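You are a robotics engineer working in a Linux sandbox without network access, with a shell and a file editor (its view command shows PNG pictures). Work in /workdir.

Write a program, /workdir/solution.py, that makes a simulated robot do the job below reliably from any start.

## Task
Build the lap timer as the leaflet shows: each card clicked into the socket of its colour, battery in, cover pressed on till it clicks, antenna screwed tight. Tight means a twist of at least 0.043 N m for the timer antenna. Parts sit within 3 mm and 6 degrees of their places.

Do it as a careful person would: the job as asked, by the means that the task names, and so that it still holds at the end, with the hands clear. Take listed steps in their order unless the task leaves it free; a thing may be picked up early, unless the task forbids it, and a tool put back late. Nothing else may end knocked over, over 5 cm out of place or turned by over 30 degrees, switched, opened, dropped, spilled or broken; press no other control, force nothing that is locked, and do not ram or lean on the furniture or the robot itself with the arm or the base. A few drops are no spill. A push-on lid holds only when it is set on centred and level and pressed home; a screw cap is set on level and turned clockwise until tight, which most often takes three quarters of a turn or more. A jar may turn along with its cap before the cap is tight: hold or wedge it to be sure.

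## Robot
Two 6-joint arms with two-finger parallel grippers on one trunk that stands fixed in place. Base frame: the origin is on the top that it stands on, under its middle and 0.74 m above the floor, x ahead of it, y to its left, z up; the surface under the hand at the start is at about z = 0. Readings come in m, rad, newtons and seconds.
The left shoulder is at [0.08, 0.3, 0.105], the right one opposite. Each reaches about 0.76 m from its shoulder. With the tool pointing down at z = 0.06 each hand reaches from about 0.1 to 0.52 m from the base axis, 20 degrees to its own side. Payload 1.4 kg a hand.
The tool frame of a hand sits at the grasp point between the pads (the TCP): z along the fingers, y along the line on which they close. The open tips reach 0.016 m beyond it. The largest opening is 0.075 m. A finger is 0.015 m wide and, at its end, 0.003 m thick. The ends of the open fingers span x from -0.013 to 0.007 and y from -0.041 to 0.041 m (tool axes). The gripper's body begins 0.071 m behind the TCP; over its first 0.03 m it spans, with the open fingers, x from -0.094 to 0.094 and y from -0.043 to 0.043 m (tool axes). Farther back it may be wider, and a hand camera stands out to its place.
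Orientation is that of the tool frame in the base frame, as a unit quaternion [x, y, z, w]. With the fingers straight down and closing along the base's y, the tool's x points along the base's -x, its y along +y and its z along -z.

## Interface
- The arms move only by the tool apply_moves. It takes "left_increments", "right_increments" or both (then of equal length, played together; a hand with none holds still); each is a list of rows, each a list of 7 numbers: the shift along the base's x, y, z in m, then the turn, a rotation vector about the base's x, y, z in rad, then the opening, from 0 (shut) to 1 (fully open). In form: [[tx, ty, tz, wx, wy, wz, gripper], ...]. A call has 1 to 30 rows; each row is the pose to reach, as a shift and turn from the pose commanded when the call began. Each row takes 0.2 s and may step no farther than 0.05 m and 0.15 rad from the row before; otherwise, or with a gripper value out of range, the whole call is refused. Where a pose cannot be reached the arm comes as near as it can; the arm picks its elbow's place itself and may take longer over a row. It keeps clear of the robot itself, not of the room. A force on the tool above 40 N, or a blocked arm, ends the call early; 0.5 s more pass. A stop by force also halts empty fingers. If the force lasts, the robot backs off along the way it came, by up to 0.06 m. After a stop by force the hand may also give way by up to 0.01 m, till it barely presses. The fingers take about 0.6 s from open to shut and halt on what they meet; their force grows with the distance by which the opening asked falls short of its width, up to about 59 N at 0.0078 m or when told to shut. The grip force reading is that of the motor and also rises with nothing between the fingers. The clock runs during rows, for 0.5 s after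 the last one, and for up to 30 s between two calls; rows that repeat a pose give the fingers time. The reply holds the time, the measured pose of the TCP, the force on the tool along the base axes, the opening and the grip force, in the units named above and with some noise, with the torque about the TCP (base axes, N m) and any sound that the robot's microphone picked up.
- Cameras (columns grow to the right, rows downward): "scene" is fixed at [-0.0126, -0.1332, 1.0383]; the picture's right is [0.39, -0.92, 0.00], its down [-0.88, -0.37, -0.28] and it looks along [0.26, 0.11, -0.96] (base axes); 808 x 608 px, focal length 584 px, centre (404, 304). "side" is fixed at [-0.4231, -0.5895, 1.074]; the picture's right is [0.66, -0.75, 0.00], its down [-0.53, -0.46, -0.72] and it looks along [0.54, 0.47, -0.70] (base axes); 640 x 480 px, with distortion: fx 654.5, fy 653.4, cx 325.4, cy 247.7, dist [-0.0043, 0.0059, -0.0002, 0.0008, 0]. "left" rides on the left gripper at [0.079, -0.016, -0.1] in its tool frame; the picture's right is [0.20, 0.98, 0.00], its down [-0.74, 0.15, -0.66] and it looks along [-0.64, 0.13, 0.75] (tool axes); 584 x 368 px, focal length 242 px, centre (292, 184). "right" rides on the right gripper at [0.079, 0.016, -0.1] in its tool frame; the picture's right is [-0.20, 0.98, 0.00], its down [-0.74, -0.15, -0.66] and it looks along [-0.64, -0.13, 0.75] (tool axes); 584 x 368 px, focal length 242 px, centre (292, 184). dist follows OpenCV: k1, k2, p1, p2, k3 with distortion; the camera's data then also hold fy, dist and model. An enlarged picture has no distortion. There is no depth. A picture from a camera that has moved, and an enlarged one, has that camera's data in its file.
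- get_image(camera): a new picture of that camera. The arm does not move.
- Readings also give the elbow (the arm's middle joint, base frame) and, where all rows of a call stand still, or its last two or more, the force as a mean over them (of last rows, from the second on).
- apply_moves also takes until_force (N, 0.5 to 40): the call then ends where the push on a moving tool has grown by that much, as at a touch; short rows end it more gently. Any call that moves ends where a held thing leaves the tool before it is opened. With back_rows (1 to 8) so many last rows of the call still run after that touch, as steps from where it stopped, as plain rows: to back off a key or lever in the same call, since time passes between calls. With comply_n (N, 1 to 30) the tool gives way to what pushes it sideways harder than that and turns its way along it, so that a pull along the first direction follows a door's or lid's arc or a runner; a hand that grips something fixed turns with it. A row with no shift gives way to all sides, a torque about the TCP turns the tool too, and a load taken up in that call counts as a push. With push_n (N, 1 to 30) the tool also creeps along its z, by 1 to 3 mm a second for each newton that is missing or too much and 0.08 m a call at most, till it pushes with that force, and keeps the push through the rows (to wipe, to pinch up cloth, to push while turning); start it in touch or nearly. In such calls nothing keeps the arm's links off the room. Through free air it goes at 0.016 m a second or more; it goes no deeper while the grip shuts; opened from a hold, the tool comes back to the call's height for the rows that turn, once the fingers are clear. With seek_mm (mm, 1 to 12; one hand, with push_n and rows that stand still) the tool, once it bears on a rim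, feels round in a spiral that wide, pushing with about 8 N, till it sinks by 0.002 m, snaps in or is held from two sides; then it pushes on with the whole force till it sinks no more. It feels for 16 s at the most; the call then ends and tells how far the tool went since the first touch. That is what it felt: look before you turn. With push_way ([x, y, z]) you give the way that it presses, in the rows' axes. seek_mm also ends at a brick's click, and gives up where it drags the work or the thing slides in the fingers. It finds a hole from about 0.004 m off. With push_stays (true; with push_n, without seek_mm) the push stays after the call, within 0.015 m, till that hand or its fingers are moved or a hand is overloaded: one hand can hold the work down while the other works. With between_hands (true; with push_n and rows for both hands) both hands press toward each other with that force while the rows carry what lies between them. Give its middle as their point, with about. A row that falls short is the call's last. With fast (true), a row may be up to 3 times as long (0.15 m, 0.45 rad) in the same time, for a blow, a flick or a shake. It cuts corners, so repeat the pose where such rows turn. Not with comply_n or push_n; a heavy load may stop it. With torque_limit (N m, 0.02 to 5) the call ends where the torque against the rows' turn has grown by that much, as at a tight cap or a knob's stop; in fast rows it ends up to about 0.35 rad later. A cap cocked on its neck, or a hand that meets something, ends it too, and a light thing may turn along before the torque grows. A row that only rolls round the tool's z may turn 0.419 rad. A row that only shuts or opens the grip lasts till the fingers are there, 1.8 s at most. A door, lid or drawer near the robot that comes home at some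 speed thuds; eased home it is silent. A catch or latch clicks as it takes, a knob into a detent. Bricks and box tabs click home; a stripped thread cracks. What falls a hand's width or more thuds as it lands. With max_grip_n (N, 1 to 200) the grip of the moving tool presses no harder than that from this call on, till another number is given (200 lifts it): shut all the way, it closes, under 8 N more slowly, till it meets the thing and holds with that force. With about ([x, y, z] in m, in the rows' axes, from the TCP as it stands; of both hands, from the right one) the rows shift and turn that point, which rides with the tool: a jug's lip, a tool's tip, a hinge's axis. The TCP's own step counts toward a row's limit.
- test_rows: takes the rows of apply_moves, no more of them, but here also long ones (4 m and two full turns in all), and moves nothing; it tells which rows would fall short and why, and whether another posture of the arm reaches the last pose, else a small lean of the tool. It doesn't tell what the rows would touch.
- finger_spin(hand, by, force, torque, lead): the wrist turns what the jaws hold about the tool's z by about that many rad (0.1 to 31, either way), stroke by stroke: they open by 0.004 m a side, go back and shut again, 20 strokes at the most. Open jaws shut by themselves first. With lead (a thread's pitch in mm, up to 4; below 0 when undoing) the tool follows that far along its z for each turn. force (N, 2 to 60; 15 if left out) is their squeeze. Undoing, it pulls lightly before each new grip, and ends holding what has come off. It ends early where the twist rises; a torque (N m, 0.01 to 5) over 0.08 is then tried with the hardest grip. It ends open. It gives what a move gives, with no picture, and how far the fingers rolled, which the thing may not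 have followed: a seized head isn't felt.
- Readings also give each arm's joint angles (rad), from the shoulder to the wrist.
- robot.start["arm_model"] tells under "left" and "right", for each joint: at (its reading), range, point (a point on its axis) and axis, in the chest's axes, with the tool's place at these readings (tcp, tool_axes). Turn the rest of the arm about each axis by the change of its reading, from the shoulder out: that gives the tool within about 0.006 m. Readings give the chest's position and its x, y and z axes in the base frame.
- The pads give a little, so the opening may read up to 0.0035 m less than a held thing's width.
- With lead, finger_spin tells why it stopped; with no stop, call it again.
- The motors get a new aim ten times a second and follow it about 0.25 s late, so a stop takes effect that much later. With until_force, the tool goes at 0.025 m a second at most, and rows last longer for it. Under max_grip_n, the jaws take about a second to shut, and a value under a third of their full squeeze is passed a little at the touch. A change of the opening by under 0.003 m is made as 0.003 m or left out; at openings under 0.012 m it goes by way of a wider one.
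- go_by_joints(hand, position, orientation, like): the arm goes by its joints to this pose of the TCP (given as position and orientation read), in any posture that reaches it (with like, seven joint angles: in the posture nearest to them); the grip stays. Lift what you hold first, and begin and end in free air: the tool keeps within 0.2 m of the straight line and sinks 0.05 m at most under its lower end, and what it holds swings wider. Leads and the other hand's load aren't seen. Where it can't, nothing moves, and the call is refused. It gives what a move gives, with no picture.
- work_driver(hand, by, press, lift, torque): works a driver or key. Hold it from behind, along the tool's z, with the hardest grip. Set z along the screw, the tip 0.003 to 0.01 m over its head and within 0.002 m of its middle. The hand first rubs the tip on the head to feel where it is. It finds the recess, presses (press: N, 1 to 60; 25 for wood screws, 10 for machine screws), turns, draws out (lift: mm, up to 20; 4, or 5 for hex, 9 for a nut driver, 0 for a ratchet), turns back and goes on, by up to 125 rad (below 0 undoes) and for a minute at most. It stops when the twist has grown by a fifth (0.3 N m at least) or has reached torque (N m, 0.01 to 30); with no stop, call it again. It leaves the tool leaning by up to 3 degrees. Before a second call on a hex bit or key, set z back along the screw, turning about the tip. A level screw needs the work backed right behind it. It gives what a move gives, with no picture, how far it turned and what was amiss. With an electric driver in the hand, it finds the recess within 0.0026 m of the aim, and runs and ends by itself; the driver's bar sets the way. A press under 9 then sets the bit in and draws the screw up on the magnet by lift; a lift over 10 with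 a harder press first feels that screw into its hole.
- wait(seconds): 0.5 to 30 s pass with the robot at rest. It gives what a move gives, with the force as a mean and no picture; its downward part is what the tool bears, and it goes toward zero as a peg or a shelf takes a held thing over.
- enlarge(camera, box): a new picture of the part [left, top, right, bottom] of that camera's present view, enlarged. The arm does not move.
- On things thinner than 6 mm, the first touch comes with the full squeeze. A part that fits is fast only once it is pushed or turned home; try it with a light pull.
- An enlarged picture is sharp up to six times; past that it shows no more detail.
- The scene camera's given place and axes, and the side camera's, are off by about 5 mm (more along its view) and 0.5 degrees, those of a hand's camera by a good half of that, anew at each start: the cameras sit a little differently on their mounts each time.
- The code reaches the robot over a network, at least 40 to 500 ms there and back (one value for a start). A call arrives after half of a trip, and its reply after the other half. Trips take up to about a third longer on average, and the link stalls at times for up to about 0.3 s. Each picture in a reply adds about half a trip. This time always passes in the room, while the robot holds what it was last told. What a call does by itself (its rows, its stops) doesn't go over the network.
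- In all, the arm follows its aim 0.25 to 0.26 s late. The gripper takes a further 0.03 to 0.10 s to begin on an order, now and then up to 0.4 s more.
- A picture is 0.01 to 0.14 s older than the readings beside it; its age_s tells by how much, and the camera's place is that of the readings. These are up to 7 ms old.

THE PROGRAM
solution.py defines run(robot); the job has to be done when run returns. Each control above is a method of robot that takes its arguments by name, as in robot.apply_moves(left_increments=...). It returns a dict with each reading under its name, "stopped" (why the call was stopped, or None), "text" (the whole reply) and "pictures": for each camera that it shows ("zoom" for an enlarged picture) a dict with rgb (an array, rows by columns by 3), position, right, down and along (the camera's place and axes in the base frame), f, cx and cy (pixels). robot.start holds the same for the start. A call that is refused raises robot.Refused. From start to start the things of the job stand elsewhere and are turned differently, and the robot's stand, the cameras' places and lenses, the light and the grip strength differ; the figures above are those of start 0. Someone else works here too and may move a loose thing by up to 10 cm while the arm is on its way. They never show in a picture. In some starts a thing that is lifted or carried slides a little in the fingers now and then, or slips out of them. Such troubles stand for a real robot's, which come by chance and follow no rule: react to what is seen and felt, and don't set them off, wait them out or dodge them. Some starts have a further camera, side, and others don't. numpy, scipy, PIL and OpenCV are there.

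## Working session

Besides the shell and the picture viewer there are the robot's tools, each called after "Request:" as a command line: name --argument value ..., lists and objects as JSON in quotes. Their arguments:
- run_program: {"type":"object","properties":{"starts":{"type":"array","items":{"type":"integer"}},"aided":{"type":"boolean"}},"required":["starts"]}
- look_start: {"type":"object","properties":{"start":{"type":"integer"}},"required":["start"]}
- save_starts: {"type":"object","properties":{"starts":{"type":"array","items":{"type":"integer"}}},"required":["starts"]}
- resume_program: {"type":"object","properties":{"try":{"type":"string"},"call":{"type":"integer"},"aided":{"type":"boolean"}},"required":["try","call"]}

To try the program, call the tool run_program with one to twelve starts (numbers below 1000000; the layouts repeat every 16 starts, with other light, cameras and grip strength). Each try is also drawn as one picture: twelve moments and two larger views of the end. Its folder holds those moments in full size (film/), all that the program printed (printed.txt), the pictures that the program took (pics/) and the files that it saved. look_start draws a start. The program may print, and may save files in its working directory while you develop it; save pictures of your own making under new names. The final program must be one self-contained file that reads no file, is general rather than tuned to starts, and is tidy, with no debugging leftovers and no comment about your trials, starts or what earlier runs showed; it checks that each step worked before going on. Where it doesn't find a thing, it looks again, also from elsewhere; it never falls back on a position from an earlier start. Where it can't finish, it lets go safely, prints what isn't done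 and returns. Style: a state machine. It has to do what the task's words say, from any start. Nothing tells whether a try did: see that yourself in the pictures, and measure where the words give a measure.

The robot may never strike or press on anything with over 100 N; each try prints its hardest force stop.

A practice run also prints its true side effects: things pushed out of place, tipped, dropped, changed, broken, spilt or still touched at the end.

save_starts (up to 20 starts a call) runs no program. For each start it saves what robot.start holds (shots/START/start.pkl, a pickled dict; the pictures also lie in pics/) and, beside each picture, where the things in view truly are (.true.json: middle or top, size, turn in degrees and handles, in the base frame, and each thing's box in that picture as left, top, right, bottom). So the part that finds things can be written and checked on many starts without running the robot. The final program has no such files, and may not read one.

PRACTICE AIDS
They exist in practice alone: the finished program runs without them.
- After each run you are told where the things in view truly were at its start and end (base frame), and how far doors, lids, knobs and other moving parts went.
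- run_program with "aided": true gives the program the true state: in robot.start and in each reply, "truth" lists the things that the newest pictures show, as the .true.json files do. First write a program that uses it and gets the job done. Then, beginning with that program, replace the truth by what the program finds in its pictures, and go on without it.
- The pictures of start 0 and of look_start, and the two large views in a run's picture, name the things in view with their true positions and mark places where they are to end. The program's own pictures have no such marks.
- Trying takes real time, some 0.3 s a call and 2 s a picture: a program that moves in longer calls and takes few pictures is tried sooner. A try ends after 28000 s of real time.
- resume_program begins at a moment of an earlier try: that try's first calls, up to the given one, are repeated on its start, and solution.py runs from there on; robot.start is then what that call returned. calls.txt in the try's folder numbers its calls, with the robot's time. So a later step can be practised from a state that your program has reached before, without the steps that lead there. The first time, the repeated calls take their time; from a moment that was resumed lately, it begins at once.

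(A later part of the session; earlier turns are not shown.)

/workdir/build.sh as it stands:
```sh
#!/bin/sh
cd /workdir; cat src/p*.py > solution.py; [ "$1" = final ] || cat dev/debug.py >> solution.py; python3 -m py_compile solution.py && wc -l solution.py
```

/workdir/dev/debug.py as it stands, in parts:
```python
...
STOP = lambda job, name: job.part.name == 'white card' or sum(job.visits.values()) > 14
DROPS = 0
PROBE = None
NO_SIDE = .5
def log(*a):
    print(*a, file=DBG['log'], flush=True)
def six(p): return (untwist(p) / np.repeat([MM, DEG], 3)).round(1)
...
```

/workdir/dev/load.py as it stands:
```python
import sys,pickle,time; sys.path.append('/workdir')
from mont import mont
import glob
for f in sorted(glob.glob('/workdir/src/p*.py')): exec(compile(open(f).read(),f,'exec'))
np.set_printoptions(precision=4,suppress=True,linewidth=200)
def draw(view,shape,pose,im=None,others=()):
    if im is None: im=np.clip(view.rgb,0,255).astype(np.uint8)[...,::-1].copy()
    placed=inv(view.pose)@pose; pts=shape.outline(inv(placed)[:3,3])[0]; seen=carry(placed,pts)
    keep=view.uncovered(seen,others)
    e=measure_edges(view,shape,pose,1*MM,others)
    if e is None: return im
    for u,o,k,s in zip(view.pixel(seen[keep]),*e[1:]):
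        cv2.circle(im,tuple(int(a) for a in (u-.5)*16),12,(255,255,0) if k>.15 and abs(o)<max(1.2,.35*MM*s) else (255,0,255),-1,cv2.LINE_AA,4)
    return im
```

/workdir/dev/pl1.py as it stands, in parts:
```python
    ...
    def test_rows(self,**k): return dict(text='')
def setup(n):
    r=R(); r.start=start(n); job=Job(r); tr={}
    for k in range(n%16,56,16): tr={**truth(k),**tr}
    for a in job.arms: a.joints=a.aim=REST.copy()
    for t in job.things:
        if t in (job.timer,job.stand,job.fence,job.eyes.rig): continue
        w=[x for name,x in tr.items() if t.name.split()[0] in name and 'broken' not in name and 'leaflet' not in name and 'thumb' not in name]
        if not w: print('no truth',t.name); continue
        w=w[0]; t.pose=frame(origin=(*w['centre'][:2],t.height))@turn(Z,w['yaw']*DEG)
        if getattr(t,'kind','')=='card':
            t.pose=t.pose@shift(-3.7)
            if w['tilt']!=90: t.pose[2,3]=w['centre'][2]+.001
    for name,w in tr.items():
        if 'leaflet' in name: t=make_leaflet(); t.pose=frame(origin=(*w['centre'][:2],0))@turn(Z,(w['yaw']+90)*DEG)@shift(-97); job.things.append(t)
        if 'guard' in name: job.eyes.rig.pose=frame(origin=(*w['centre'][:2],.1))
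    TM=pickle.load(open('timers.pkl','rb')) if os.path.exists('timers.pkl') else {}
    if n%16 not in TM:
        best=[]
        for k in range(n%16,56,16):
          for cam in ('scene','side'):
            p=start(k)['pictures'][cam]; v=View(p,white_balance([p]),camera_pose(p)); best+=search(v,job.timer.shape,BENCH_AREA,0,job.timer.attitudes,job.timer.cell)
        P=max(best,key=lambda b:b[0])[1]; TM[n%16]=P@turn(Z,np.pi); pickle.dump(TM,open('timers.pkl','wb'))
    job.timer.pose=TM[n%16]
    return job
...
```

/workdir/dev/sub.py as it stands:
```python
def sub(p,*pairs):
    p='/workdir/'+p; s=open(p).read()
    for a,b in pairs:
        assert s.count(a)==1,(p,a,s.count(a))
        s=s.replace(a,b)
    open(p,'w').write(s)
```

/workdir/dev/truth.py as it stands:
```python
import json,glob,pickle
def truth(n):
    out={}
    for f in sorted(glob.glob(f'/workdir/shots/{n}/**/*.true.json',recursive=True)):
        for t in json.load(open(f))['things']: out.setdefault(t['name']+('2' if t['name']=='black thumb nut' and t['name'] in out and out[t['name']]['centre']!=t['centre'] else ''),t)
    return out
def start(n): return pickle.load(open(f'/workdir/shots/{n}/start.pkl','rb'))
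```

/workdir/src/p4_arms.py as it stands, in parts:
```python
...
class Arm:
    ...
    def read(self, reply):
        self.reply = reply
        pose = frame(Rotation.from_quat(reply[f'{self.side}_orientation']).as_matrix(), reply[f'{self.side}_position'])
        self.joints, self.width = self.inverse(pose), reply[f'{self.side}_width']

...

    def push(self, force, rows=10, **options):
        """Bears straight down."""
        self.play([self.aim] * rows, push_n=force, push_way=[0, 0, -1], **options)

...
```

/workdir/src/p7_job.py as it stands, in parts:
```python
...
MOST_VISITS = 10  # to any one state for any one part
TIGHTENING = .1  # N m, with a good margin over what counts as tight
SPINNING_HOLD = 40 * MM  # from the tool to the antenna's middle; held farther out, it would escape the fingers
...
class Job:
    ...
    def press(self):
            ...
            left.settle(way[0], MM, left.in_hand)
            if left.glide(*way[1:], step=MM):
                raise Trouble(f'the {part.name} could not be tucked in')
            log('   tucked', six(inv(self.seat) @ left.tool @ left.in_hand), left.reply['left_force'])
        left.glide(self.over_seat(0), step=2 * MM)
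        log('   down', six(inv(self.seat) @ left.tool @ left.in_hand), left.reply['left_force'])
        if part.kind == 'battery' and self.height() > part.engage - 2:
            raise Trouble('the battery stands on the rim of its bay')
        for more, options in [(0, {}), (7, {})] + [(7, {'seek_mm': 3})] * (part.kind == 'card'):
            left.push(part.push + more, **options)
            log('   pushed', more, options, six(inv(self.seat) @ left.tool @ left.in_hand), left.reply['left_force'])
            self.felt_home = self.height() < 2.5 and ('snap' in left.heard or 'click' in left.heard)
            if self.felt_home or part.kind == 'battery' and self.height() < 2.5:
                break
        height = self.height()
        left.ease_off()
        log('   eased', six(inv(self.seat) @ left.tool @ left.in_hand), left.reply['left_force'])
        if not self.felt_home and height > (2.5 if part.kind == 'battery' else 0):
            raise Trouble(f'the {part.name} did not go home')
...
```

```bash
cd /workdir; python3 - <<'E'
exec(open('dev/sub.py').read())
sub('src/p7_job.py',('''        for more, options in [(0, {}), (7, {})] + [(7, {'seek_mm': 3})] * (part.kind == 'card'):
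            left.push(part.push + more, **options)
            log('   pushed', more, options, six(''','''        for force in (part.push, part.push + 6, HARDEST_PUSH):
            left.push(force)
            log('   pushed', force, six('''),
("TIGHTENING = .1","HARDEST_PUSH = 30  # N\nTIGHTENING = .1"))
sub('src/p4_arms.py',("def push(self, force, rows=10, **options):","def push(self, force, rows=10):"),("push_way=[0, 0, -1], **options)","push_way=[0, 0, -1])"))
s=open('dev/debug.py').read()
import re
s=re.sub(r"RESUME = .*","RESUME = None",s,1); s=re.sub(r"STOP = .*","STOP = None",s,1); s=s.replace("DROPS = 0\n","DROPS = 1 / 28\n")
open('dev/debug.py','w').write(s)
E
./build.sh; sed -n 1,16p dev/debug.py; cp -r src src_034; cd dev; OMP_NUM_THREADS=1 timeout 500 python3 pl1.py 0 3 5 8 15
```

```text
2033 solution.py


# ---- development hooks (not part of the final program)
import pickle, time, os, sys
np.set_printoptions(precision=3, suppress=True, linewidth=200)
DBG = dict(n=0, log=open('log.txt', 'w'), robot=None, clock=0, keep=[])
SKIP = ()
LIMIT = 4200
RESUME = None
STOP = None
DROPS = 1 / 28
PROBE = None
NO_SIDE = .5
def log(*a):
    print(*a, file=DBG['log'], flush=True)
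def six(p): return (untwist(p) / np.repeat([MM, DEG], 3)).round(1)
<stdin>:11: DeprecationWarning: 'count' is passed as positional argument
Traceback (most recent call last):
  File "/workdir/dev/pl1.py", line 59, in <module>
    print(n,job.timer.pose[:2,3].round(2),[len(vantages(a,job.timer.pose[:3,3],(.2,.28 if a.sign>0 else .38))) for a in job.arms],simulate(job),f'{time.time()-t0:.0f}s',flush=True)
                                                                                                                                  ~~~~~~~~^^^^^
  File "/workdir/dev/pl1.py", line 38, in simulate
    g=pl.best_grip(part); arm=g.arm; out+=f' {arm.side[0].upper()}{g.score:.0f}'+('' if g.tool[2,2]<-.99 else 't')
  File "/workdir/src/p6_plans.py", line 179, in best_grip
    if not grip.arm.meets_body(grip.arm.solve(way, spare=0), grip.opening):
           ~~~~~~~~~~~~~~~~~~~^^^^^^^^^^^^^^^^^^^^^^^^^^^^^^^^^^^^^^^^^^^^
  File "/workdir/src/p4_arms.py", line 215, in meets_body
    self.grip(opening)
    ~~~~~~~~~^^^^^^^^^
  File "/workdir/src/p4_arms.py", line 235, in grip
    self.play([self.aim] * (7 if opening == 0 else 2), **options)
    ~~~~~~~~~^^^^^^^^^^^^^^^^^^^^^^^^^^^^^^^^^^^^^^^^^^^^^^^^^^^^
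  File "/workdir/src/p4_arms.py", line 226, in play
    reply = self.robot.apply_moves(**self.rows(batch, self.opening), **options)
            ^^^^^^^^^^^^^^^^^^^^^^
AttributeError: 'R' object has no attribute 'apply_moves'
```

```bash
cd /workdir/dev; python3 - <<'E'
s=open('pl1.py').read()
s=s.replace("def setup(n):","Arm.meets_body=lambda self,qs,opening: False\ndef setup(n):",1)
open('pl1.py','w').write(s)
E
OMP_NUM_THREADS=1 timeout 500 python3 pl1.py 0 3 5 8 15
```

```text
0 [0.28 0.14] [50, 50]  |red L6 R10 h0/87 |yel L6 R10 h0/104 |gre L5 R10 h0/123 |blu L6 R10 h0/142 |whi L6 R10 h0/156 |bat L9t |cov R6 L10 |ant L10 NOLOOK 28s
3 [0.24 0.3 ] [50, 50]  |red L6 R10 h0/19 |yel L6 R10 h1/30 |gre L0t R10 h1/29 |blu L-1tN[ 0.104 -0.016  0.   ] L6 R10 h1/34 |whi L6 R10 h0/25 |bat L10 |cov L10 |ant L10 NOLOOK 49s
5 [0.2  0.15] [50, 50]  |red L6 R10 h0/33 |yel L5 R10 h0/55 |gre L6 R10 h0/77 |blu L6 R10 h0/101 |whi R10 h0/125 |bat R5t L10 |cov L10t |ant L10 NOLOOK 31s
8 [0.24 0.18] [50, 50]  |red L6 R10 h0/34 |yel R10 h0/52 |gre L5t R10 h0/71 |blu L4t R10 h0/92 |whi R10 h0/114 |bat L10 |cov R6t L10 |ant L10 NOLOOK 24s
15 [0.24 0.3 ] [50, 50]  |red L6 R10 h0/22 |yel L5t R10 h1/35 |gre L6 R10 h1/33 |blu L6 R10 h0/18 |whi L6 R10 h0/29 |bat L10 |cov L10 |ant L10 NOLOOK 29s
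```

Request:
run_program --starts '[48,50,51,52,53,54,55,58,60,61,62,63]'

```text
start 48: the program crashed; ended at 734 s after 402 calls; force stops 0; side effects: none; picture: runs/034_start48/film.png
truly, at the start (base frame, m): timer battery middle [0.121, -0.086, 0.011], turned -23.0 degrees; red receiver card middle [0.483, 0.148, 0.006], turned 73.0 degrees; yellow receiver card middle [0.321, -0.065, 0.006], turned -164.0 degrees; green receiver card middle [0.352, 0.17, 0.006], turned -78.0 degrees; blue receiver card middle [0.416, 0.297, 0.006], turned -104.0 degrees; white controller card middle [0.258, -0.033, 0.006], turned -81.0 degrees; timer cover middle [0.426, -0.189, 0.019], turned 151.0 degrees; timer antenna middle [0.412, 0.232, 0.045], turned -90.0 degrees; black thumb nut middle [0.325, -0.306, 0.11], turned -90.0 degrees; propeller guard middle [0.325, -0.388, 0.111], turned -90.0 degrees; spinner nut middle [0.325, -0.388, 0.086], turned -90.0 degrees; broken red propeller middle [0.334, -0.382, 0.071], turned -145.0 degrees; black thumb nut middle [0.325, -0.47, 0.11], turned -90.0 degrees; card holder middle [0.412, 0.136, 0.007], turned -90.0 degrees; lap timer leaflet middle [0.628, 0.122, 0.133], turned -91.0 degrees; thrust rig leaflet middle [0.624, -0.52, 0.133], turned -90.0 degrees
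truly, at the end (base frame, m): timer battery middle [0.121, -0.086, 0.011], turned -23.0 degrees; red receiver card middle [0.295, 0.208, 0.032], turned -91.0 degrees; yellow receiver card middle [0.295, 0.182, 0.032], turned -90.0 degrees; green receiver card middle [0.295, 0.156, 0.032], turned -90.0 degrees; blue receiver card middle [0.295, 0.13, 0.032], turned -90.0 degrees; white controller card middle [0.194, 0.011, 0.006], turned -76.0 degrees; timer cover middle [0.426, -0.189, 0.019], turned 151.0 degrees; timer antenna middle [0.413, 0.232, 0.045], turned -89.0 degrees; card holder middle [0.412, 0.136, 0.007], turned -90.0 degrees; black thumb nut middle [0.325, -0.306, 0.11], turned -90.0 degrees; broken red propeller middle [0.334, -0.382, 0.071], turned -145.0 degrees; spinner nut middle [0.325, -0.388, 0.086], turned -90.0 degrees; propeller guard middle [0.325, -0.388, 0.111], turned -90.0 degrees; lap timer leaflet middle [0.628, 0.122, 0.133], turned -91.0 degrees
NO SIDE
Trying again, as the yellow card slipped from the left hand.
Trying again, as the green card slipped from the left hand.
Trying again, as the blue card slipped from the left hand.
Trying again, as the white card slipped from the right hand.
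Traceback (most recent call last):
  File "solution.py", line 2029, in run
    job.run(restore(job, RESUME) if RESUME else State.SURVEY)
    ~~~~~~~^^^^^^^^^^^^^^^^^^^^^^^^^^^^^^^^^^^^^^^^^^^^^^^^^^
  File "solution.py", line 1533, in run
    state = getattr(self, state.name.lower())()
  File "solution.py", line 1970, in g
    try: r = f(self)
             ~^^^^^^
  File "solution.py", line 1584, in find
    if self.eyes.find([part], [part.last_seen] * 3 + points * part.fallen):
                                                     ~~~~~~~^~~~~~~~~~~~~
TypeError: can't multiply sequence by non-int of type 'numpy.bool'

start 50: the program ran to its end; ended at 2504 s after 946 calls; force stops 0; side effects: none; picture: runs/034_start50/film.png
truly, at the start (base frame, m): timer battery middle [0.294, 0.026, 0.011], turned 1.0 degrees; red receiver card middle [0.132, -0.012, 0.006], turned 40.0 degrees; yellow receiver card middle [0.24, 0.145, 0.01], turned 0.0 degrees; green receiver card middle [0.268, 0.457, 0.006], turned -44.0 degrees; blue receiver card middle [0.255, 0.203, 0.008], turned -22.0 degrees; white controller card middle [0.377, 0.343, 0.006], turned -65.0 degrees; timer cover middle [0.097, -0.131, 0.019], turned -13.0 degrees; timer antenna middle [0.312, 0.332, 0.045], turned -90.0 degrees; card holder middle [0.312, 0.236, 0.007], turned -90.0 degrees; propeller guard middle [0.225, -0.288, 0.11], turned -90.0 degrees; spinner nut middle [0.225, -0.288, 0.086], turned -90.0 degrees; broken red propeller middle [0.234, -0.282, 0.071], turned -145.0 degrees; thrust rig leaflet middle [0.524, -0.42, 0.133], turned -90.0 degrees; lap timer leaflet middle [0.521, 0.157, 0.133], turned -90.0 degrees; black thumb nut middle [0.225, -0.37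, 0.11], turned -90.0 degrees; black thumb nut middle [0.225, -0.206, 0.11], turned -90.0 degrees
truly, at the end (base frame, m): timer battery middle [0.195, 0.166, 0.024], turned -91.0 degrees; red receiver card middle [0.194, 0.308, 0.034], turned -90.0 degrees; yellow receiver card middle [0.195, 0.282, 0.032], turned -90.0 degrees; green receiver card middle [0.195, 0.256, 0.032], turned 90.0 degrees; blue receiver card middle [0.195, 0.23, 0.032], turned -90.0 degrees; white controller card middle [0.195, 0.205, 0.032], turned -90.0 degrees; timer cover middle [0.195, 0.232, 0.037], turned -90.0 degrees; timer antenna middle [0.195, 0.351, 0.063], turned -118.0 degrees; black thumb nut middle [0.225, -0.37, 0.11], turned -90.0 degrees; propeller guard middle [0.225, -0.288, 0.11], turned -90.0 degrees; spinner nut middle [0.225, -0.288, 0.086], turned -90.0 degrees; broken red propeller middle [0.234, -0.282, 0.071], turned -145.0 degrees; green test propeller middle [0.172, -0.595, 0.023], turned -90.0 degrees; black thumb nut middle [0.225, -0.206, 0.11], turned -90.0 degrees; propeller peg middle [0.172, -0.595, 0.013], turned -90.0 degrees; scrap tray middle [0.29, -0.61, 0.015], turned -90.0 degrees
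NO SIDE
Trying again, as the red card slipped from the right hand.
Trying again, as the red card slipped from the left hand.
Trying again, as the red card did not go home.
Trying again, as the red card did not go home.
Trying again, as no hand can get at the red card.
Trying again, as no hand can get at the red card.
Trying again, as no hand can get at the red card.
Trying again, as no hand can get at the red card.
Not fitted: red card, yellow card, green card, blue card, white card, battery, cover, antenna.
Trying again, as the yellow card slipped from the right hand.
Trying again, as the green card slipped from the left hand.
Trying again, as the blue card slipped from the left hand.
Trying again, as the white card slipped from the left hand.
Trying again, as the battery slipped from the left hand.
Trying again, as the cover slipped from the right hand.
The lap timer is built.

start 51: the program crashed; ended at 2623 s after 1137 calls; force stops 0; side effects: none; picture: runs/034_start51/film.png
truly, at the start (base frame, m): timer battery middle [0.143, -0.039, 0.011], turned 80.0 degrees; red receiver card middle [0.354, 0.147, 0.006], turned 87.0 degrees; yellow receiver card middle [0.254, 0.461, 0.006], turned 6.0 degrees; green receiver card middle [0.344, 0.224, 0.012], turned 3.0 degrees; blue receiver card middle [0.044, 0.17, 0.006], turned 171.0 degrees; white controller card middle [0.381, 0.486, 0.006], turned 156.0 degrees; timer cover middle [0.322, 0.076, 0.019], turned -6.0 degrees; timer antenna middle [0.372, 0.397, 0.045], turned -89.0 degrees; card holder middle [0.374, 0.301, 0.007], turned -89.0 degrees; black thumb nut middle [0.275, -0.32, 0.11], turned -90.0 degrees; propeller guard middle [0.275, -0.238, 0.111], turned -90.0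 degrees; broken red propeller middle [0.284, -0.232, 0.071], turned -145.0 degrees; black thumb nut middle [0.275, -0.156, 0.11], turned -90.0 degrees; thrust rig leaflet middle [0.574, -0.37, 0.133], turned -90.0 degrees; lap timer leaflet middle [0.574, 0.2, 0.133], turned -90.0 degrees; scrap tray middle [0.34, -0.56, 0.015], turned -90.0 degrees
truly, at the end (base frame, m): timer battery middle [0.246, 0.216, 0.024], turned 90.0 degrees; red receiver card middle [0.245, 0.358, 0.032], turned -90.0 degrees; yellow receiver card middle [0.245, 0.332, 0.032], turned -90.0 degrees; green receiver card middle [0.245, 0.306, 0.032], turned 90.0 degrees; blue receiver card middle [0.245, 0.28, 0.032], turned -89.0 degrees; white controller card middle [0.245, 0.254, 0.032], turned 89.0 degrees; timer cover middle [0.245, 0.282, 0.037], turned -90.0 degrees; timer antenna middle [0.171, 0.075, 0.008], turned 127.0 degrees; black thumb nut middle [0.275, -0.32, 0.11], turned -90.0 degrees; green test propeller middle [0.222, -0.545, 0.023], turned -90.0 degrees; propeller peg middle [0.222, -0.545, 0.013], turned -90.0 degrees; propeller guard middle [0.275, -0.238, 0.111], turned -90.0 degrees; black thumb nut middle [0.275, -0.156, 0.11], turned -90.0 degrees; broken red propeller middle [0.284, -0.232, 0.071], turned -145.0 degrees; card holder middle [0.374, 0.303, 0.007], turned -90.0 degrees; scrap tray middle [0.34, -0.56, 0.015], turned -90.0 degrees
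NO SIDE
Trying again, as the red card slipped from the left hand.
Trying again, as the yellow card slipped from the right hand.
Trying again, as no hand can get at the yellow card.
Trying again, as the green card slipped from the left hand.
Trying again, as the blue card slipped from the left hand.
Trying again, as the white card slipped from the left hand.
Trying again, as the white card slipped from the left hand.
Trying again, as the battery slipped from the left hand.
Trying again, as the cover slipped from the left hand.
Trying again, as the cover slipped from the left hand.
Trying again, as the antenna is not in sight.
Trying again, as the antenna is not in sight.
Trying again, as the antenna slipped from the left hand.
Trying again, as the antenna is not in sight.
Trying again, as the antenna slipped from the left hand.
Traceback (most recent call last):
  File "solution.py", line 2029, in run
    job.run(restore(job, RESUME) if RESUME else State.SURVEY)
    ~~~~~~~^^^^^^^^^^^^^^^^^^^^^^^^^^^^^^^^^^^^^^^^^^^^^^^^^^
  File "solution.py", line 1533, in run
    state = getattr(self, state.name.lower())()
  File "solution.py", line 1970, in g
    try: r = f(self)
             ~^^^^^^
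  File "solution.py", line 1584, in find
    if self.eyes.find([part], [part.last_seen] * 3 + points * part.fallen):
                                                     ~~~~~~~^~~~~~~~~~~~~
TypeError: can't multiply sequence by non-int of type 'numpy.bool'

start 52: the program crashed; ended at 686 s after 424 calls; force stops 0; side effects: none; picture: runs/034_start52/film.png
truly, at the start (base frame, m): timer battery middle [0.164, 0.064, 0.011], turned 97.0 degrees; red receiver card middle [0.15, -0.002, 0.006], turned -23.0 degrees; yellow receiver card middle [0.442, -0.291, 0.006], turned -69.0 degrees; green receiver card middle [0.364, -0.118, 0.006], turned -153.0 degrees; blue receiver card middle [0.114, -0.147, 0.006], turned 47.0 degrees; white controller card middle [0.368, 0.007, 0.006], turned 105.0 degrees; timer cover middle [0.415, -0.19, 0.019], turned -3.0 degrees; timer antenna middle [0.417, 0.259, 0.045], turned -94.0 degrees; black thumb nut middle [0.325, -0.306, 0.11], turned -90.0 degrees; propeller guard middle [0.325, -0.388, 0.111], turned -90.0 degrees; spinner nut middle [0.325, -0.388, 0.086], turned -90.0 degrees; broken red propeller middle [0.334, -0.382, 0.071], turned -145.0 degrees; card holder middle [0.411, 0.164, 0.007], turned -94.0 degrees; black thumb nut middle [0.325, -0.47, 0.11], turned -90.0 degrees; lap timer leaflet middle [0.579, 0.101, 0.133], turned -85.0 degrees; thrust rig leaflet middle [0.624, -0.52, 0.133], turned -90.0 degrees
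truly, at the end (base frame, m): timer battery middle [0.201, 0.066, 0.012], turned 73.0 degrees; red receiver card middle [0.295, 0.208, 0.032], turned 90.0 degrees; yellow receiver card middle [0.295, 0.182, 0.032], turned -90.0 degrees; green receiver card middle [0.295, 0.156, 0.032], turned -90.0 degrees; blue receiver card middle [0.295, 0.13, 0.032], turned -90.0 degrees; white controller card middle [0.295, 0.104, 0.032], turned -90.0 degrees; timer cover middle [0.415, -0.19, 0.019], turned -3.0 degrees; timer antenna middle [0.417, 0.259, 0.045], turned -94.0 degrees; card holder middle [0.411, 0.164, 0.007], turned -94.0 degrees; lap timer leaflet middle [0.579, 0.101, 0.133], turned -85.0 degrees; black thumb nut middle [0.325, -0.306, 0.11], turned -90.0 degrees
NO SIDE
Trying again, as the red card slipped from the left hand.
Trying again, as the green card slipped from the right hand.
Trying again, as the blue card slipped from the right hand.
Trying again, as the white card slipped from the right hand.
Trying again, as the battery slipped from the left hand.
Trying again, as the battery slipped from the left hand.
Traceback (most recent call last):
  File "solution.py", line 2029, in run
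    job.run(restore(job, RESUME) if RESUME else State.SURVEY)
    ~~~~~~~^^^^^^^^^^^^^^^^^^^^^^^^^^^^^^^^^^^^^^^^^^^^^^^^^^
  File "solution.py", line 1533, in run
    state = getattr(self, state.name.lower())()
  File "solution.py", line 1970, in g
    try: r = f(self)
             ~^^^^^^
  File "solution.py", line 1584, in find
    if self.eyes.find([part], [part.last_seen] * 3 + points * part.fallen):
                                                     ~~~~~~~^~~~~~~~~~~~~
TypeError: can't multiply sequence by non-int of type 'numpy.bool'

start 53: the program ran to its end; ended at 1675 s after 810 calls; force stops 0; side effects: none; picture: runs/034_start53/film.png
truly, at the start (base frame, m): timer battery middle [0.026, -0.106, 0.011], turned -39.0 degrees; red receiver card middle [0.271, 0.001, 0.006], turned -128.0 degrees; yellow receiver card middle [0.383, 0.092, 0.006], turned 80.0 degrees; green receiver card middle [0.238, 0.303, 0.006], turned -106.0 degrees; blue receiver card middle [0.269, 0.13, 0.008], turned -174.0 degrees; white controller card middle [0.341, -0.033, 0.006], turned 67.0 degrees; timer cover middle [0.214, -0.136, 0.019], turned 129.0 degrees; timer antenna middle [0.296, 0.227, 0.045], turned -84.0 degrees; black thumb nut middle [0.225, -0.306, 0.11], turned -90.0 degrees; propeller guard middle [0.225, -0.388, 0.111], turned -90.0 degrees; broken red propeller middle [0.234, -0.382, 0.071], turned -145.0 degrees; spinner nut middle [0.225, -0.388, 0.086], turned -90.0 degrees; card holder middle [0.306, 0.131, 0.007], turned -84.0 degrees; black thumb nut middle [0.225, -0.47, 0.11], turned -90.0 degrees; thrust rig leaflet middle [0.524, -0.52, 0.133], turned -90.0 degrees; lap timer leaflet middle [0.524, 0.05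, 0.133], turned -90.0 degrees
truly, at the end (base frame, m): timer battery middle [0.195, 0.066, 0.024], turned 90.0 degrees; red receiver card middle [0.195, 0.208, 0.032], turned -90.0 degrees; yellow receiver card middle [0.195, 0.182, 0.032], turned -90.0 degrees; green receiver card middle [0.195, 0.156, 0.032], turned 90.0 degrees; blue receiver card middle [0.195, 0.13, 0.032], turned -90.0 degrees; white controller card middle [0.195, 0.104, 0.032], turned -90.0 degrees; timer cover middle [0.195, 0.132, 0.037], turned 90.0 degrees; timer antenna middle [0.195, 0.251, 0.063], turned 27.0 degrees; black thumb nut middle [0.225, -0.47, 0.11], turned -90.0 degrees; propeller guard middle [0.225, -0.388, 0.111], turned -90.0 degrees; spinner nut middle [0.225, -0.388, 0.086], turned -90.0 degrees; broken red propeller middle [0.234, -0.382, 0.071], turned -145.0 degrees; black thumb nut middle [0.225, -0.306, 0.11], turned -90.0 degrees; green test propeller middle [0.172, -0.695, 0.023], turned -90.0 degrees; propeller peg middle [0.172, -0.695, 0.013], turned -90.0 degrees; thrust rig leaflet middle [0.524, -0.52, 0.133], turned -90.0 degrees
NO SIDE
Trying again, as the red card slipped from the left hand.
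Trying again, as the yellow card slipped from the left hand.
Trying again, as the green card slipped from the left hand.
Trying again, as the blue card slipped from the right hand.
Trying again, as the white card slipped from the left hand.
Trying again, as the battery slipped from the right hand.
Trying again, as the battery slipped from the right hand.
Trying again, as the cover slipped from the left hand.
Trying again, as the left hand missed the cover.
Trying again, as the left hand missed the cover.
Trying again, as the left hand missed the cover.
Trying again, as the left hand missed the cover.
Trying again, as the left hand missed the cover.
Trying again, as the cover has slid too far in the fingers.
Trying again, as the antenna did not go over its stud.
Trying again, as the antenna has slid too far in the fingers.
Trying again, as the antenna slipped from the left hand.
The lap timer is built.

start 54: the program crashed; ended at 1173 s after 663 calls; force stops 0; side effects: none; picture: runs/034_start54/film.png
truly, at the start (base frame, m): timer battery middle [0.121, -0.177, 0.011], turned 25.0 degrees; red receiver card middle [0.16, 0.091, 0.006], turned -106.0 degrees; yellow receiver card middle [0.488, -0.033, 0.006], turned 43.0 degrees; green receiver card middle [0.48, 0.236, 0.006], turned -8.0 degrees; blue receiver card middle [0.481, 0.055, 0.006], turned 134.0 degrees; white controller card middle [0.36, 0.289, 0.006], turned -86.0 degrees; timer cover middle [0.418, -0.165, 0.019], turned -131.0 degrees; timer antenna middle [0.412, 0.232, 0.045], turned -90.0 degrees; black thumb nut middle [0.325, -0.306, 0.11], turned -90.0 degrees; propeller guard middle [0.325, -0.388, 0.111], turned -90.0 degrees; spinner nut middle [0.325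, -0.388, 0.086], turned -90.0 degrees; broken red propeller middle [0.334, -0.382, 0.071], turned -145.0 degrees; black thumb nut middle [0.325, -0.47, 0.11], turned -90.0 degrees; card holder middle [0.412, 0.136, 0.007], turned -90.0 degrees; thrust rig leaflet middle [0.624, -0.52, 0.133], turned -90.0 degrees; lap timer leaflet middle [0.628, 0.048, 0.133], turned -89.0 degrees
truly, at the end (base frame, m): timer battery middle [0.295, 0.065, 0.024], turned 90.0 degrees; red receiver card middle [0.295, 0.208, 0.032], turned -91.0 degrees; yellow receiver card middle [0.295, 0.182, 0.032], turned -90.0 degrees; green receiver card middle [0.295, 0.156, 0.032], turned -90.0 degrees; blue receiver card middle [0.295, 0.13, 0.032], turned -90.0 degrees; white controller card middle [0.295, 0.104, 0.032], turned -90.0 degrees; timer cover middle [0.295, 0.132, 0.037], turned -90.0 degrees; timer antenna middle [0.166, 0.0, 0.008], turned 101.0 degrees; black thumb nut middle [0.325, -0.47, 0.11], turned -90.0 degrees; propeller guard middle [0.325, -0.388, 0.111], turned -90.0 degrees; spinner nut middle [0.325, -0.388, 0.086], turned -90.0 degrees; broken red propeller middle [0.334, -0.382, 0.071], turned -145.0 degrees; black thumb nut middle [0.325, -0.306, 0.11], turned -90.0 degrees; card holder middle [0.412, 0.136, 0.007], turned -90.0 degrees; green test propeller middle [0.272, -0.695, 0.023], turned -90.0 degrees; propeller peg middle [0.272, -0.695, 0.013], turned -90.0 degrees
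NO SIDE
Trying again, as the red card slipped from the left hand.
Trying again, as the yellow card slipped from the right hand.
Trying again, as the green card slipped from the left hand.
Trying again, as the battery slipped from the right hand.
Trying again, as the battery stands on the rim of its bay.
Trying again, as the cover slipped from the right hand.
Trying again, as the antenna slipped from the left hand.
Traceback (most recent call last):
  File "solution.py", line 2029, in run
    job.run(restore(job, RESUME) if RESUME else State.SURVEY)
    ~~~~~~~^^^^^^^^^^^^^^^^^^^^^^^^^^^^^^^^^^^^^^^^^^^^^^^^^^
  File "solution.py", line 1533, in run
    state = getattr(self, state.name.lower())()
  File "solution.py", line 1970, in g
    try: r = f(self)
             ~^^^^^^
  File "solution.py", line 1584, in find
    if self.eyes.find([part], [part.last_seen] * 3 + points * part.fallen):
                                                     ~~~~~~~^~~~~~~~~~~~~
TypeError: can't multiply sequence by non-int of type 'numpy.bool'

start 55: the program crashed; ended at 994 s after 548 calls; force stops 0; side effects: none; picture: runs/034_start55/film.png
truly, at the start (base frame, m): timer battery middle [0.114, 0.003, 0.011], turned 45.0 degrees; red receiver card middle [0.271, -0.011, 0.006], turned -53.0 degrees; yellow receiver card middle [0.427, 0.144, 0.006], turned -67.0 degrees; green receiver card middle [0.191, 0.308, 0.008], turned 169.0 degrees; blue receiver card middle [0.398, -0.007, 0.006], turned -65.0 degrees; white controller card middle [0.394, 0.057, 0.006], turned 178.0 degrees; timer cover middle [0.238, 0.095, 0.019], turned -7.0 degrees; timer antenna middle [0.344, 0.393, 0.045], turned -72.0 degrees; card holder middle [0.374, 0.301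, 0.007], turned -72.0 degrees; black thumb nut middle [0.275, -0.32, 0.11], turned -90.0 degrees; propeller guard middle [0.275, -0.238, 0.111], turned -90.0 degrees; broken red propeller middle [0.284, -0.232, 0.071], turned -145.0 degrees; black thumb nut middle [0.275, -0.156, 0.11], turned -90.0 degrees; thrust rig leaflet middle [0.574, -0.37, 0.133], turned -90.0 degrees; lap timer leaflet middle [0.572, 0.158, 0.133], turned -93.0 degrees; scrap tray middle [0.34, -0.56, 0.015], turned -90.0 degrees
truly, at the end (base frame, m): timer battery middle [0.211, 0.008, 0.012], turned -93.0 degrees; red receiver card middle [0.245, 0.358, 0.032], turned -90.0 degrees; yellow receiver card middle [0.245, 0.332, 0.032], turned -90.0 degrees; green receiver card middle [0.245, 0.306, 0.032], turned -91.0 degrees; blue receiver card middle [0.245, 0.28, 0.032], turned -90.0 degrees; white controller card middle [0.245, 0.254, 0.032], turned -90.0 degrees; timer cover middle [0.238, 0.092, 0.019], turned -6.0 degrees; timer antenna middle [0.344, 0.393, 0.045], turned -72.0 degrees; black thumb nut middle [0.275, -0.156, 0.11], turned -90.0 degrees; broken red propeller middle [0.284, -0.232, 0.071], turned -145.0 degrees; spinner nut middle [0.275, -0.238, 0.086], turned -90.0 degrees; propeller guard middle [0.275, -0.238, 0.111], turned -90.0 degrees; card holder middle [0.374, 0.301, 0.007], turned -72.0 degrees; black thumb nut middle [0.275, -0.32, 0.11], turned -90.0 degrees; lap timer leaflet middle [0.572, 0.158, 0.133], turned -93.0 degrees
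NO SIDE
Trying again, as the left hand is blocked.
Trying again, as the green card slipped from the left hand.
Trying again, as the green card slipped from the right hand.
Trying again, as the blue card slipped from the right hand.
Trying again, as the white card slipped from the left hand.
Trying again, as the battery slipped from the left hand.
Traceback (most recent call last):
  File "solution.py", line 2029, in run
    job.run(restore(job, RESUME) if RESUME else State.SURVEY)
    ~~~~~~~^^^^^^^^^^^^^^^^^^^^^^^^^^^^^^^^^^^^^^^^^^^^^^^^^^
  File "solution.py", line 1533, in run
    state = getattr(self, state.name.lower())()
  File "solution.py", line 1970, in g
    try: r = f(self)
             ~^^^^^^
  File "solution.py", line 1584, in find
    if self.eyes.find([part], [part.last_seen] * 3 + points * part.fallen):
                                                     ~~~~~~~^~~~~~~~~~~~~
TypeError: can't multiply sequence by non-int of type 'numpy.bool'

start 58: the program ran to its end; ended at 1112 s after 576 calls; force stops 0; side effects: none; picture: runs/034_start58/film.png
truly, at the start (base frame, m): timer battery middle [0.152, -0.071, 0.011], turned 101.0 degrees; red receiver card middle [0.339, 0.298, 0.006], turned 87.0 degrees; yellow receiver card middle [0.24, -0.061, 0.006], turned -49.0 degrees; green receiver card middle [0.183, 0.344, 0.006], turned -102.0 degrees; blue receiver card middle [0.355, -0.041, 0.006], turned -133.0 degrees; white controller card middle [0.275, 0.163, 0.008], turned 172.0 degrees; timer cover middle [0.306, -0.184, 0.019], turned 12.0 degrees; timer antenna middle [0.325, 0.231, 0.045], turned -98.0 degrees; black thumb nut middle [0.225, -0.306, 0.11], turned -90.0 degrees; propeller guard middle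 [0.225, -0.388, 0.111], turned -90.0 degrees; broken red propeller middle [0.234, -0.382, 0.071], turned -145.0 degrees; spinner nut middle [0.225, -0.388, 0.086], turned -90.0 degrees; card holder middle [0.312, 0.136, 0.007], turned -98.0 degrees; black thumb nut middle [0.225, -0.47, 0.11], turned -90.0 degrees; thrust rig leaflet middle [0.524, -0.52, 0.133], turned -90.0 degrees; lap timer leaflet middle [0.532, 0.053, 0.133], turned -91.0 degrees
truly, at the end (base frame, m): timer battery middle [0.195, 0.065, 0.024], turned 89.0 degrees; red receiver card middle [0.195, 0.208, 0.032], turned -90.0 degrees; yellow receiver card middle [0.195, 0.182, 0.032], turned -90.0 degrees; green receiver card middle [0.195, 0.156, 0.032], turned -90.0 degrees; blue receiver card middle [0.195, 0.13, 0.032], turned -90.0 degrees; timer cover middle [0.195, 0.132, 0.038], turned -90.0 degrees; timer antenna middle [0.195, 0.251, 0.063], turned -87.0 degrees; black thumb nut middle [0.225, -0.47, 0.11], turned -90.0 degrees; propeller guard middle [0.225, -0.388, 0.111], turned -90.0 degrees; spinner nut middle [0.225, -0.388, 0.086], turned -90.0 degrees; broken red propeller middle [0.234, -0.382, 0.071], turned -145.0 degrees; black thumb nut middle [0.225, -0.306, 0.11], turned -90.0 degrees; green test propeller middle [0.172, -0.695, 0.023], turned -90.0 degrees; propeller peg middle [0.172, -0.695, 0.013], turned -90.0 degrees; scrap tray middle [0.29, -0.71, 0.015], turned -90.0 degrees; thrust rig leaflet middle [0.524, -0.52, 0.133], turned -90.0 degrees
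Trying again, as the red card slipped from the right hand.
Trying again, as the green card slipped from the left hand.
Trying again, as the white card slipped from the right hand.
The lap timer is built.

start 60: the program crashed; ended at 1000 s after 648 calls; force stops 0; side effects: none; picture: runs/034_start60/film.png
truly, at the start (base frame, m): timer battery middle [0.286, -0.131, 0.011], turned 85.0 degrees; red receiver card middle [0.209, 0.1, 0.006], turned 45.0 degrees; yellow receiver card middle [0.128, 0.077, 0.006], turned 27.0 degrees; green receiver card middle [0.372, 0.264, 0.006], turned -17.0 degrees; blue receiver card middle [0.401, -0.001, 0.006], turned 158.0 degrees; white controller card middle [0.266, -0.044, 0.006], turned -77.0 degrees; timer cover middle [0.412, -0.23, 0.019], turned 165.0 degrees; timer antenna middle [0.424, 0.269, 0.045], turned -102.0 degrees; black thumb nut middle [0.325, -0.306, 0.11], turned -90.0 degrees; propeller guard middle [0.325, -0.388, 0.111], turned -90.0 degrees; spinner nut middle [0.325, -0.388, 0.086], turned -90.0 degrees; broken red propeller middle [0.334, -0.382, 0.071], turned -145.0 degrees; card holder middle [0.404, 0.175, 0.007], turned -102.0 degrees; lap timer leaflet middle [0.595, 0.101, 0.133], turned -87.0 degrees; thrust rig leaflet middle [0.624, -0.52, 0.133], turned -90.0 degrees; scrap tray middle [0.39, -0.71, 0.015], turned -90.0 degrees
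truly, at the end (base frame, m): timer battery middle [0.295, 0.065, 0.024], turned 91.0 degrees; red receiver card middle [0.295, 0.208, 0.032], turned 89.0 degrees; yellow receiver card middle [0.295, 0.182, 0.032], turned -90.0 degrees; green receiver card middle [0.295, 0.156, 0.032], turned 90.0 degrees; blue receiver card middle [0.295, 0.13, 0.032], turned -90.0 degrees; white controller card middle [0.295, 0.104, 0.032], turned -90.0 degrees; timer cover middle [0.295, 0.132, 0.037], turned 90.0 degrees; timer antenna middle [0.174, 0.061, 0.008], turned -171.0 degrees; black thumb nut middle [0.325, -0.47, 0.11], turned -90.0 degrees; propeller guard middle [0.325, -0.388, 0.111], turned -90.0 degrees; spinner nut middle [0.325, -0.388, 0.086], turned -90.0 degrees; broken red propeller middle [0.334, -0.382, 0.071], turned -145.0 degrees; black thumb nut middle [0.325, -0.306, 0.11], turned -90.0 degrees; card holder middle [0.404, 0.175, 0.007], turned -102.0 degrees; green test propeller middle [0.272, -0.695, 0.023], turned -90.0 degrees; propeller peg middle [0.272, -0.695, 0.013], turned -90.0 degrees
NO SIDE
Trying again, as the red card slipped from the left hand.
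Trying again, as the yellow card slipped from the right hand.
Trying again, as the green card slipped from the left hand.
Trying again, as the blue card slipped from the right hand.
Trying again, as the white card slipped from the right hand.
Trying again, as the battery slipped from the left hand.
Trying again, as the battery stands on the rim of its bay.
Trying again, as the cover slipped from the left hand.
Trying again, as the antenna slipped from the left hand.
Traceback (most recent call last):
  File "solution.py", line 2029, in run
    job.run(restore(job, RESUME) if RESUME else State.SURVEY)
    ~~~~~~~^^^^^^^^^^^^^^^^^^^^^^^^^^^^^^^^^^^^^^^^^^^^^^^^^^
  File "solution.py", line 1533, in run
    state = getattr(self, state.name.lower())()
  File "solution.py", line 1970, in g
    try: r = f(self)
             ~^^^^^^
  File "solution.py", line 1584, in find
    if self.eyes.find([part], [part.last_seen] * 3 + points * part.fallen):
                                                     ~~~~~~~^~~~~~~~~~~~~
TypeError: can't multiply sequence by non-int of type 'numpy.bool'

start 61: the program ran to its end; ended at 1275 s after 654 calls; force stops 0; side effects: none; picture: runs/034_start61/film.png
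truly, at the start (base frame, m): timer battery middle [0.45, -0.06, 0.011], turned -178.0 degrees; red receiver card middle [0.455, 0.138, 0.006], turned 38.0 degrees; yellow receiver card middle [0.381, -0.025, 0.006], turned 103.0 degrees; green receiver card middle [0.445, 0.267, 0.006], turned -5.0 degrees; blue receiver card middle [0.156, -0.055, 0.006], turned -57.0 degrees; white controller card middle [0.385, 0.063, 0.006], turned 71.0 degrees; timer cover middle [0.386, -0.2, 0.019], turned -35.0 degrees; timer antenna middle [0.375, 0.356, 0.045], turned -90.0 degrees; black thumb nut middle [0.325, -0.306, 0.11], turned -90.0 degrees; card holder middle [0.375, 0.26, 0.007], turned -90.0 degrees; propeller guard middle [0.325, -0.388, 0.111], turned -90.0 degrees; broken red propeller middle [0.334, -0.382, 0.071], turned -145.0 degrees; lap timer leaflet middle [0.622, 0.118, 0.133], turned -86.0 degrees; thrust rig leaflet middle [0.624, -0.52, 0.133], turned -90.0 degrees; scrap tray middle [0.39, -0.71, 0.015], turned -90.0 degrees; green test propeller middle [0.272, -0.695, 0.023], turned -90.0 degrees
truly, at the end (base frame, m): timer battery middle [0.295, 0.065, 0.024], turned -91.0 degrees; red receiver card middle [0.295, 0.208, 0.032], turned 90.0 degrees; yellow receiver card middle [0.295, 0.182, 0.032], turned -90.0 degrees; green receiver card middle [0.295, 0.156, 0.032], turned -90.0 degrees; blue receiver card middle [0.295, 0.13, 0.032], turned -90.0 degrees; white controller card middle [0.295, 0.104, 0.032], turned -90.0 degrees; timer cover middle [0.295, 0.132, 0.037], turned 90.0 degrees; timer antenna middle [0.295, 0.251, 0.063], turned 144.0 degrees; black thumb nut middle [0.325, -0.47, 0.11], turned -90.0 degrees; propeller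 guard middle [0.325, -0.388, 0.111], turned -90.0 degrees; spinner nut middle [0.325, -0.388, 0.086], turned -90.0 degrees; broken red propeller middle [0.334, -0.382, 0.071], turned -145.0 degrees; black thumb nut middle [0.325, -0.306, 0.11], turned -90.0 degrees; green test propeller middle [0.272, -0.695, 0.023], turned -90.0 degrees; propeller peg middle [0.272, -0.695, 0.013], turned -90.0 degrees; card holder middle [0.375, 0.259, 0.007], turned -90.0 degrees
NO SIDE
Trying again, as the red card slipped from the left hand.
Trying again, as the green card slipped from the left hand.
Trying again, as the white card slipped from the right hand.
Trying again, as the battery slipped from the left hand.
Trying again, as the cover slipped from the right hand.
Trying again, as the antenna slipped from the left hand.
The lap timer is built.

start 62: the program crashed; ended at 1003 s after 630 calls; force stops 0; side effects: none; picture: runs/034_start62/film.png
truly, at the start (base frame, m): timer battery middle [0.374, 0.066, 0.011], turned 164.0 degrees; red receiver card middle [0.268, 0.412, 0.006], turned 55.0 degrees; yellow receiver card middle [0.384, 0.18, 0.008], turned -174.0 degrees; green receiver card middle [0.447, 0.035, 0.006], turned -28.0 degrees; blue receiver card middle [0.328, 0.459, 0.006], turned -73.0 degrees; white controller card middle [0.28, 0.025, 0.006], turned -13.0 degrees; timer cover middle [0.47, -0.157, 0.019], turned -94.0 degrees; timer antenna middle [0.442, 0.332, 0.045], turned -96.0 degrees; propeller guard middle [0.325, -0.288, 0.111], turned -90.0 degrees; broken red propeller middle [0.334, -0.282, 0.071], turned -145.0 degrees; black thumb nut middle [0.325, -0.37, 0.11], turned -90.0 degrees; black thumb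 nut middle [0.325, -0.206, 0.11], turned -90.0 degrees; card holder middle [0.432, 0.237, 0.007], turned -96.0 degrees; thrust rig leaflet middle [0.624, -0.42, 0.133], turned -90.0 degrees; lap timer leaflet middle [0.634, 0.15, 0.133], turned -91.0 degrees; scrap tray middle [0.39, -0.61, 0.015], turned -90.0 degrees
truly, at the end (base frame, m): timer battery middle [0.295, 0.166, 0.024], turned 89.0 degrees; red receiver card middle [0.295, 0.308, 0.032], turned -90.0 degrees; yellow receiver card middle [0.295, 0.282, 0.032], turned -90.0 degrees; green receiver card middle [0.295, 0.256, 0.032], turned 90.0 degrees; blue receiver card middle [0.295, 0.23, 0.032], turned -90.0 degrees; white controller card middle [0.295, 0.204, 0.032], turned -90.0 degrees; timer cover middle [0.295, 0.232, 0.037], turned 90.0 degrees; timer antenna middle [0.207, 0.047, 0.008], turned 155.0 degrees; black thumb nut middle [0.325, -0.37, 0.11], turned -90.0 degrees; propeller guard middle [0.325, -0.288, 0.111], turned -90.0 degrees; broken red propeller middle [0.334, -0.282, 0.071], turned -145.0 degrees; green test propeller middle [0.272, -0.595, 0.023], turned -90.0 degrees; card holder middle [0.432, 0.237, 0.007], turned -96.0 degrees; propeller peg middle [0.272, -0.595, 0.013], turned -90.0 degrees; black thumb nut middle [0.325, -0.206, 0.11], turned -90.0 degrees; scrap tray middle [0.39, -0.61, 0.015], turned -90.0 degrees
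NO SIDE
Trying again, as the red card slipped from the left hand.
Trying again, as the yellow card slipped from the left hand.
Trying again, as the green card slipped from the right hand.
Trying again, as the blue card slipped from the left hand.
Trying again, as the white card slipped from the left hand.
Trying again, as the cover slipped from the right hand.
Trying again, as the antenna slipped from the left hand.
Traceback (most recent call last):
  File "solution.py", line 2029, in run
    job.run(restore(job, RESUME) if RESUME else State.SURVEY)
    ~~~~~~~^^^^^^^^^^^^^^^^^^^^^^^^^^^^^^^^^^^^^^^^^^^^^^^^^^
  File "solution.py", line 1533, in run
    state = getattr(self, state.name.lower())()
  File "solution.py", line 1970, in g
    try: r = f(self)
             ~^^^^^^
  File "solution.py", line 1584, in find
    if self.eyes.find([part], [part.last_seen] * 3 + points * part.fallen):
                                                     ~~~~~~~^~~~~~~~~~~~~
TypeError: can't multiply sequence by non-int of type 'numpy.bool'

start 63: the program ran to its end; ended at 1267 s after 655 calls; force stops 0; side effects: none; picture: runs/034_start63/film.png
truly, at the start (base frame, m): timer battery middle [0.354, 0.024, 0.011], turned -36.0 degrees; red receiver card middle [0.428, 0.123, 0.006], turned 94.0 degrees; yellow receiver card middle [0.438, 0.206, 0.006], turned 116.0 degrees; green receiver card middle [0.151, 0.193, 0.006], turned -155.0 degrees; blue receiver card middle [0.353, 0.442, 0.006], turned -144.0 degrees; white controller card middle [0.273, 0.11, 0.006], turned -72.0 degrees; timer cover middle [0.128, -0.006, 0.019], turned 85.0 degrees; timer antenna middle [0.336, 0.362, 0.045], turned -94.0 degrees; black thumb nut middle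 [0.275, -0.32, 0.11], turned -90.0 degrees; card holder middle [0.33, 0.266, 0.007], turned -94.0 degrees; propeller guard middle [0.275, -0.238, 0.111], turned -90.0 degrees; broken red propeller middle [0.284, -0.232, 0.071], turned -145.0 degrees; black thumb nut middle [0.275, -0.156, 0.11], turned -90.0 degrees; thrust rig leaflet middle [0.574, -0.37, 0.133], turned -90.0 degrees; lap timer leaflet middle [0.584, 0.167, 0.133], turned -90.0 degrees; scrap tray middle [0.34, -0.56, 0.015], turned -90.0 degrees
truly, at the end (base frame, m): timer battery middle [0.246, 0.216, 0.024], turned -90.0 degrees; red receiver card middle [0.245, 0.358, 0.032], turned -90.0 degrees; yellow receiver card middle [0.245, 0.332, 0.032], turned -91.0 degrees; green receiver card middle [0.245, 0.306, 0.032], turned -90.0 degrees; blue receiver card middle [0.245, 0.28, 0.032], turned -90.0 degrees; white controller card middle [0.245, 0.254, 0.032], turned -90.0 degrees; timer cover middle [0.245, 0.282, 0.037], turned 90.0 degrees; timer antenna middle [0.245, 0.401, 0.063], turned 177.0 degrees; black thumb nut middle [0.275, -0.32, 0.11], turned -90.0 degrees; green test propeller middle [0.222, -0.545, 0.023], turned -90.0 degrees; propeller guard middle [0.275, -0.238, 0.111], turned -90.0 degrees; propeller peg middle [0.222, -0.545, 0.013], turned -90.0 degrees; broken red propeller middle [0.284, -0.232, 0.071], turned -145.0 degrees; scrap tray middle [0.34, -0.56, 0.015], turned -90.0 degrees; black thumb nut middle [0.275, -0.156, 0.11], turned -90.0 degrees; card holder middle [0.33, 0.266, 0.007], turned -94.0 degrees
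Trying again, as the red card slipped from the right hand.
Trying again, as the yellow card slipped from the left hand.
Trying again, as the blue card slipped from the left hand.
Trying again, as the white card slipped from the left hand.
Trying again, as the battery slipped from the left hand.
Trying again, as the battery slipped from the left hand.
Trying again, as the cover slipped from the left hand.
Trying again, as the antenna slipped from the left hand.
The lap timer is built.
```

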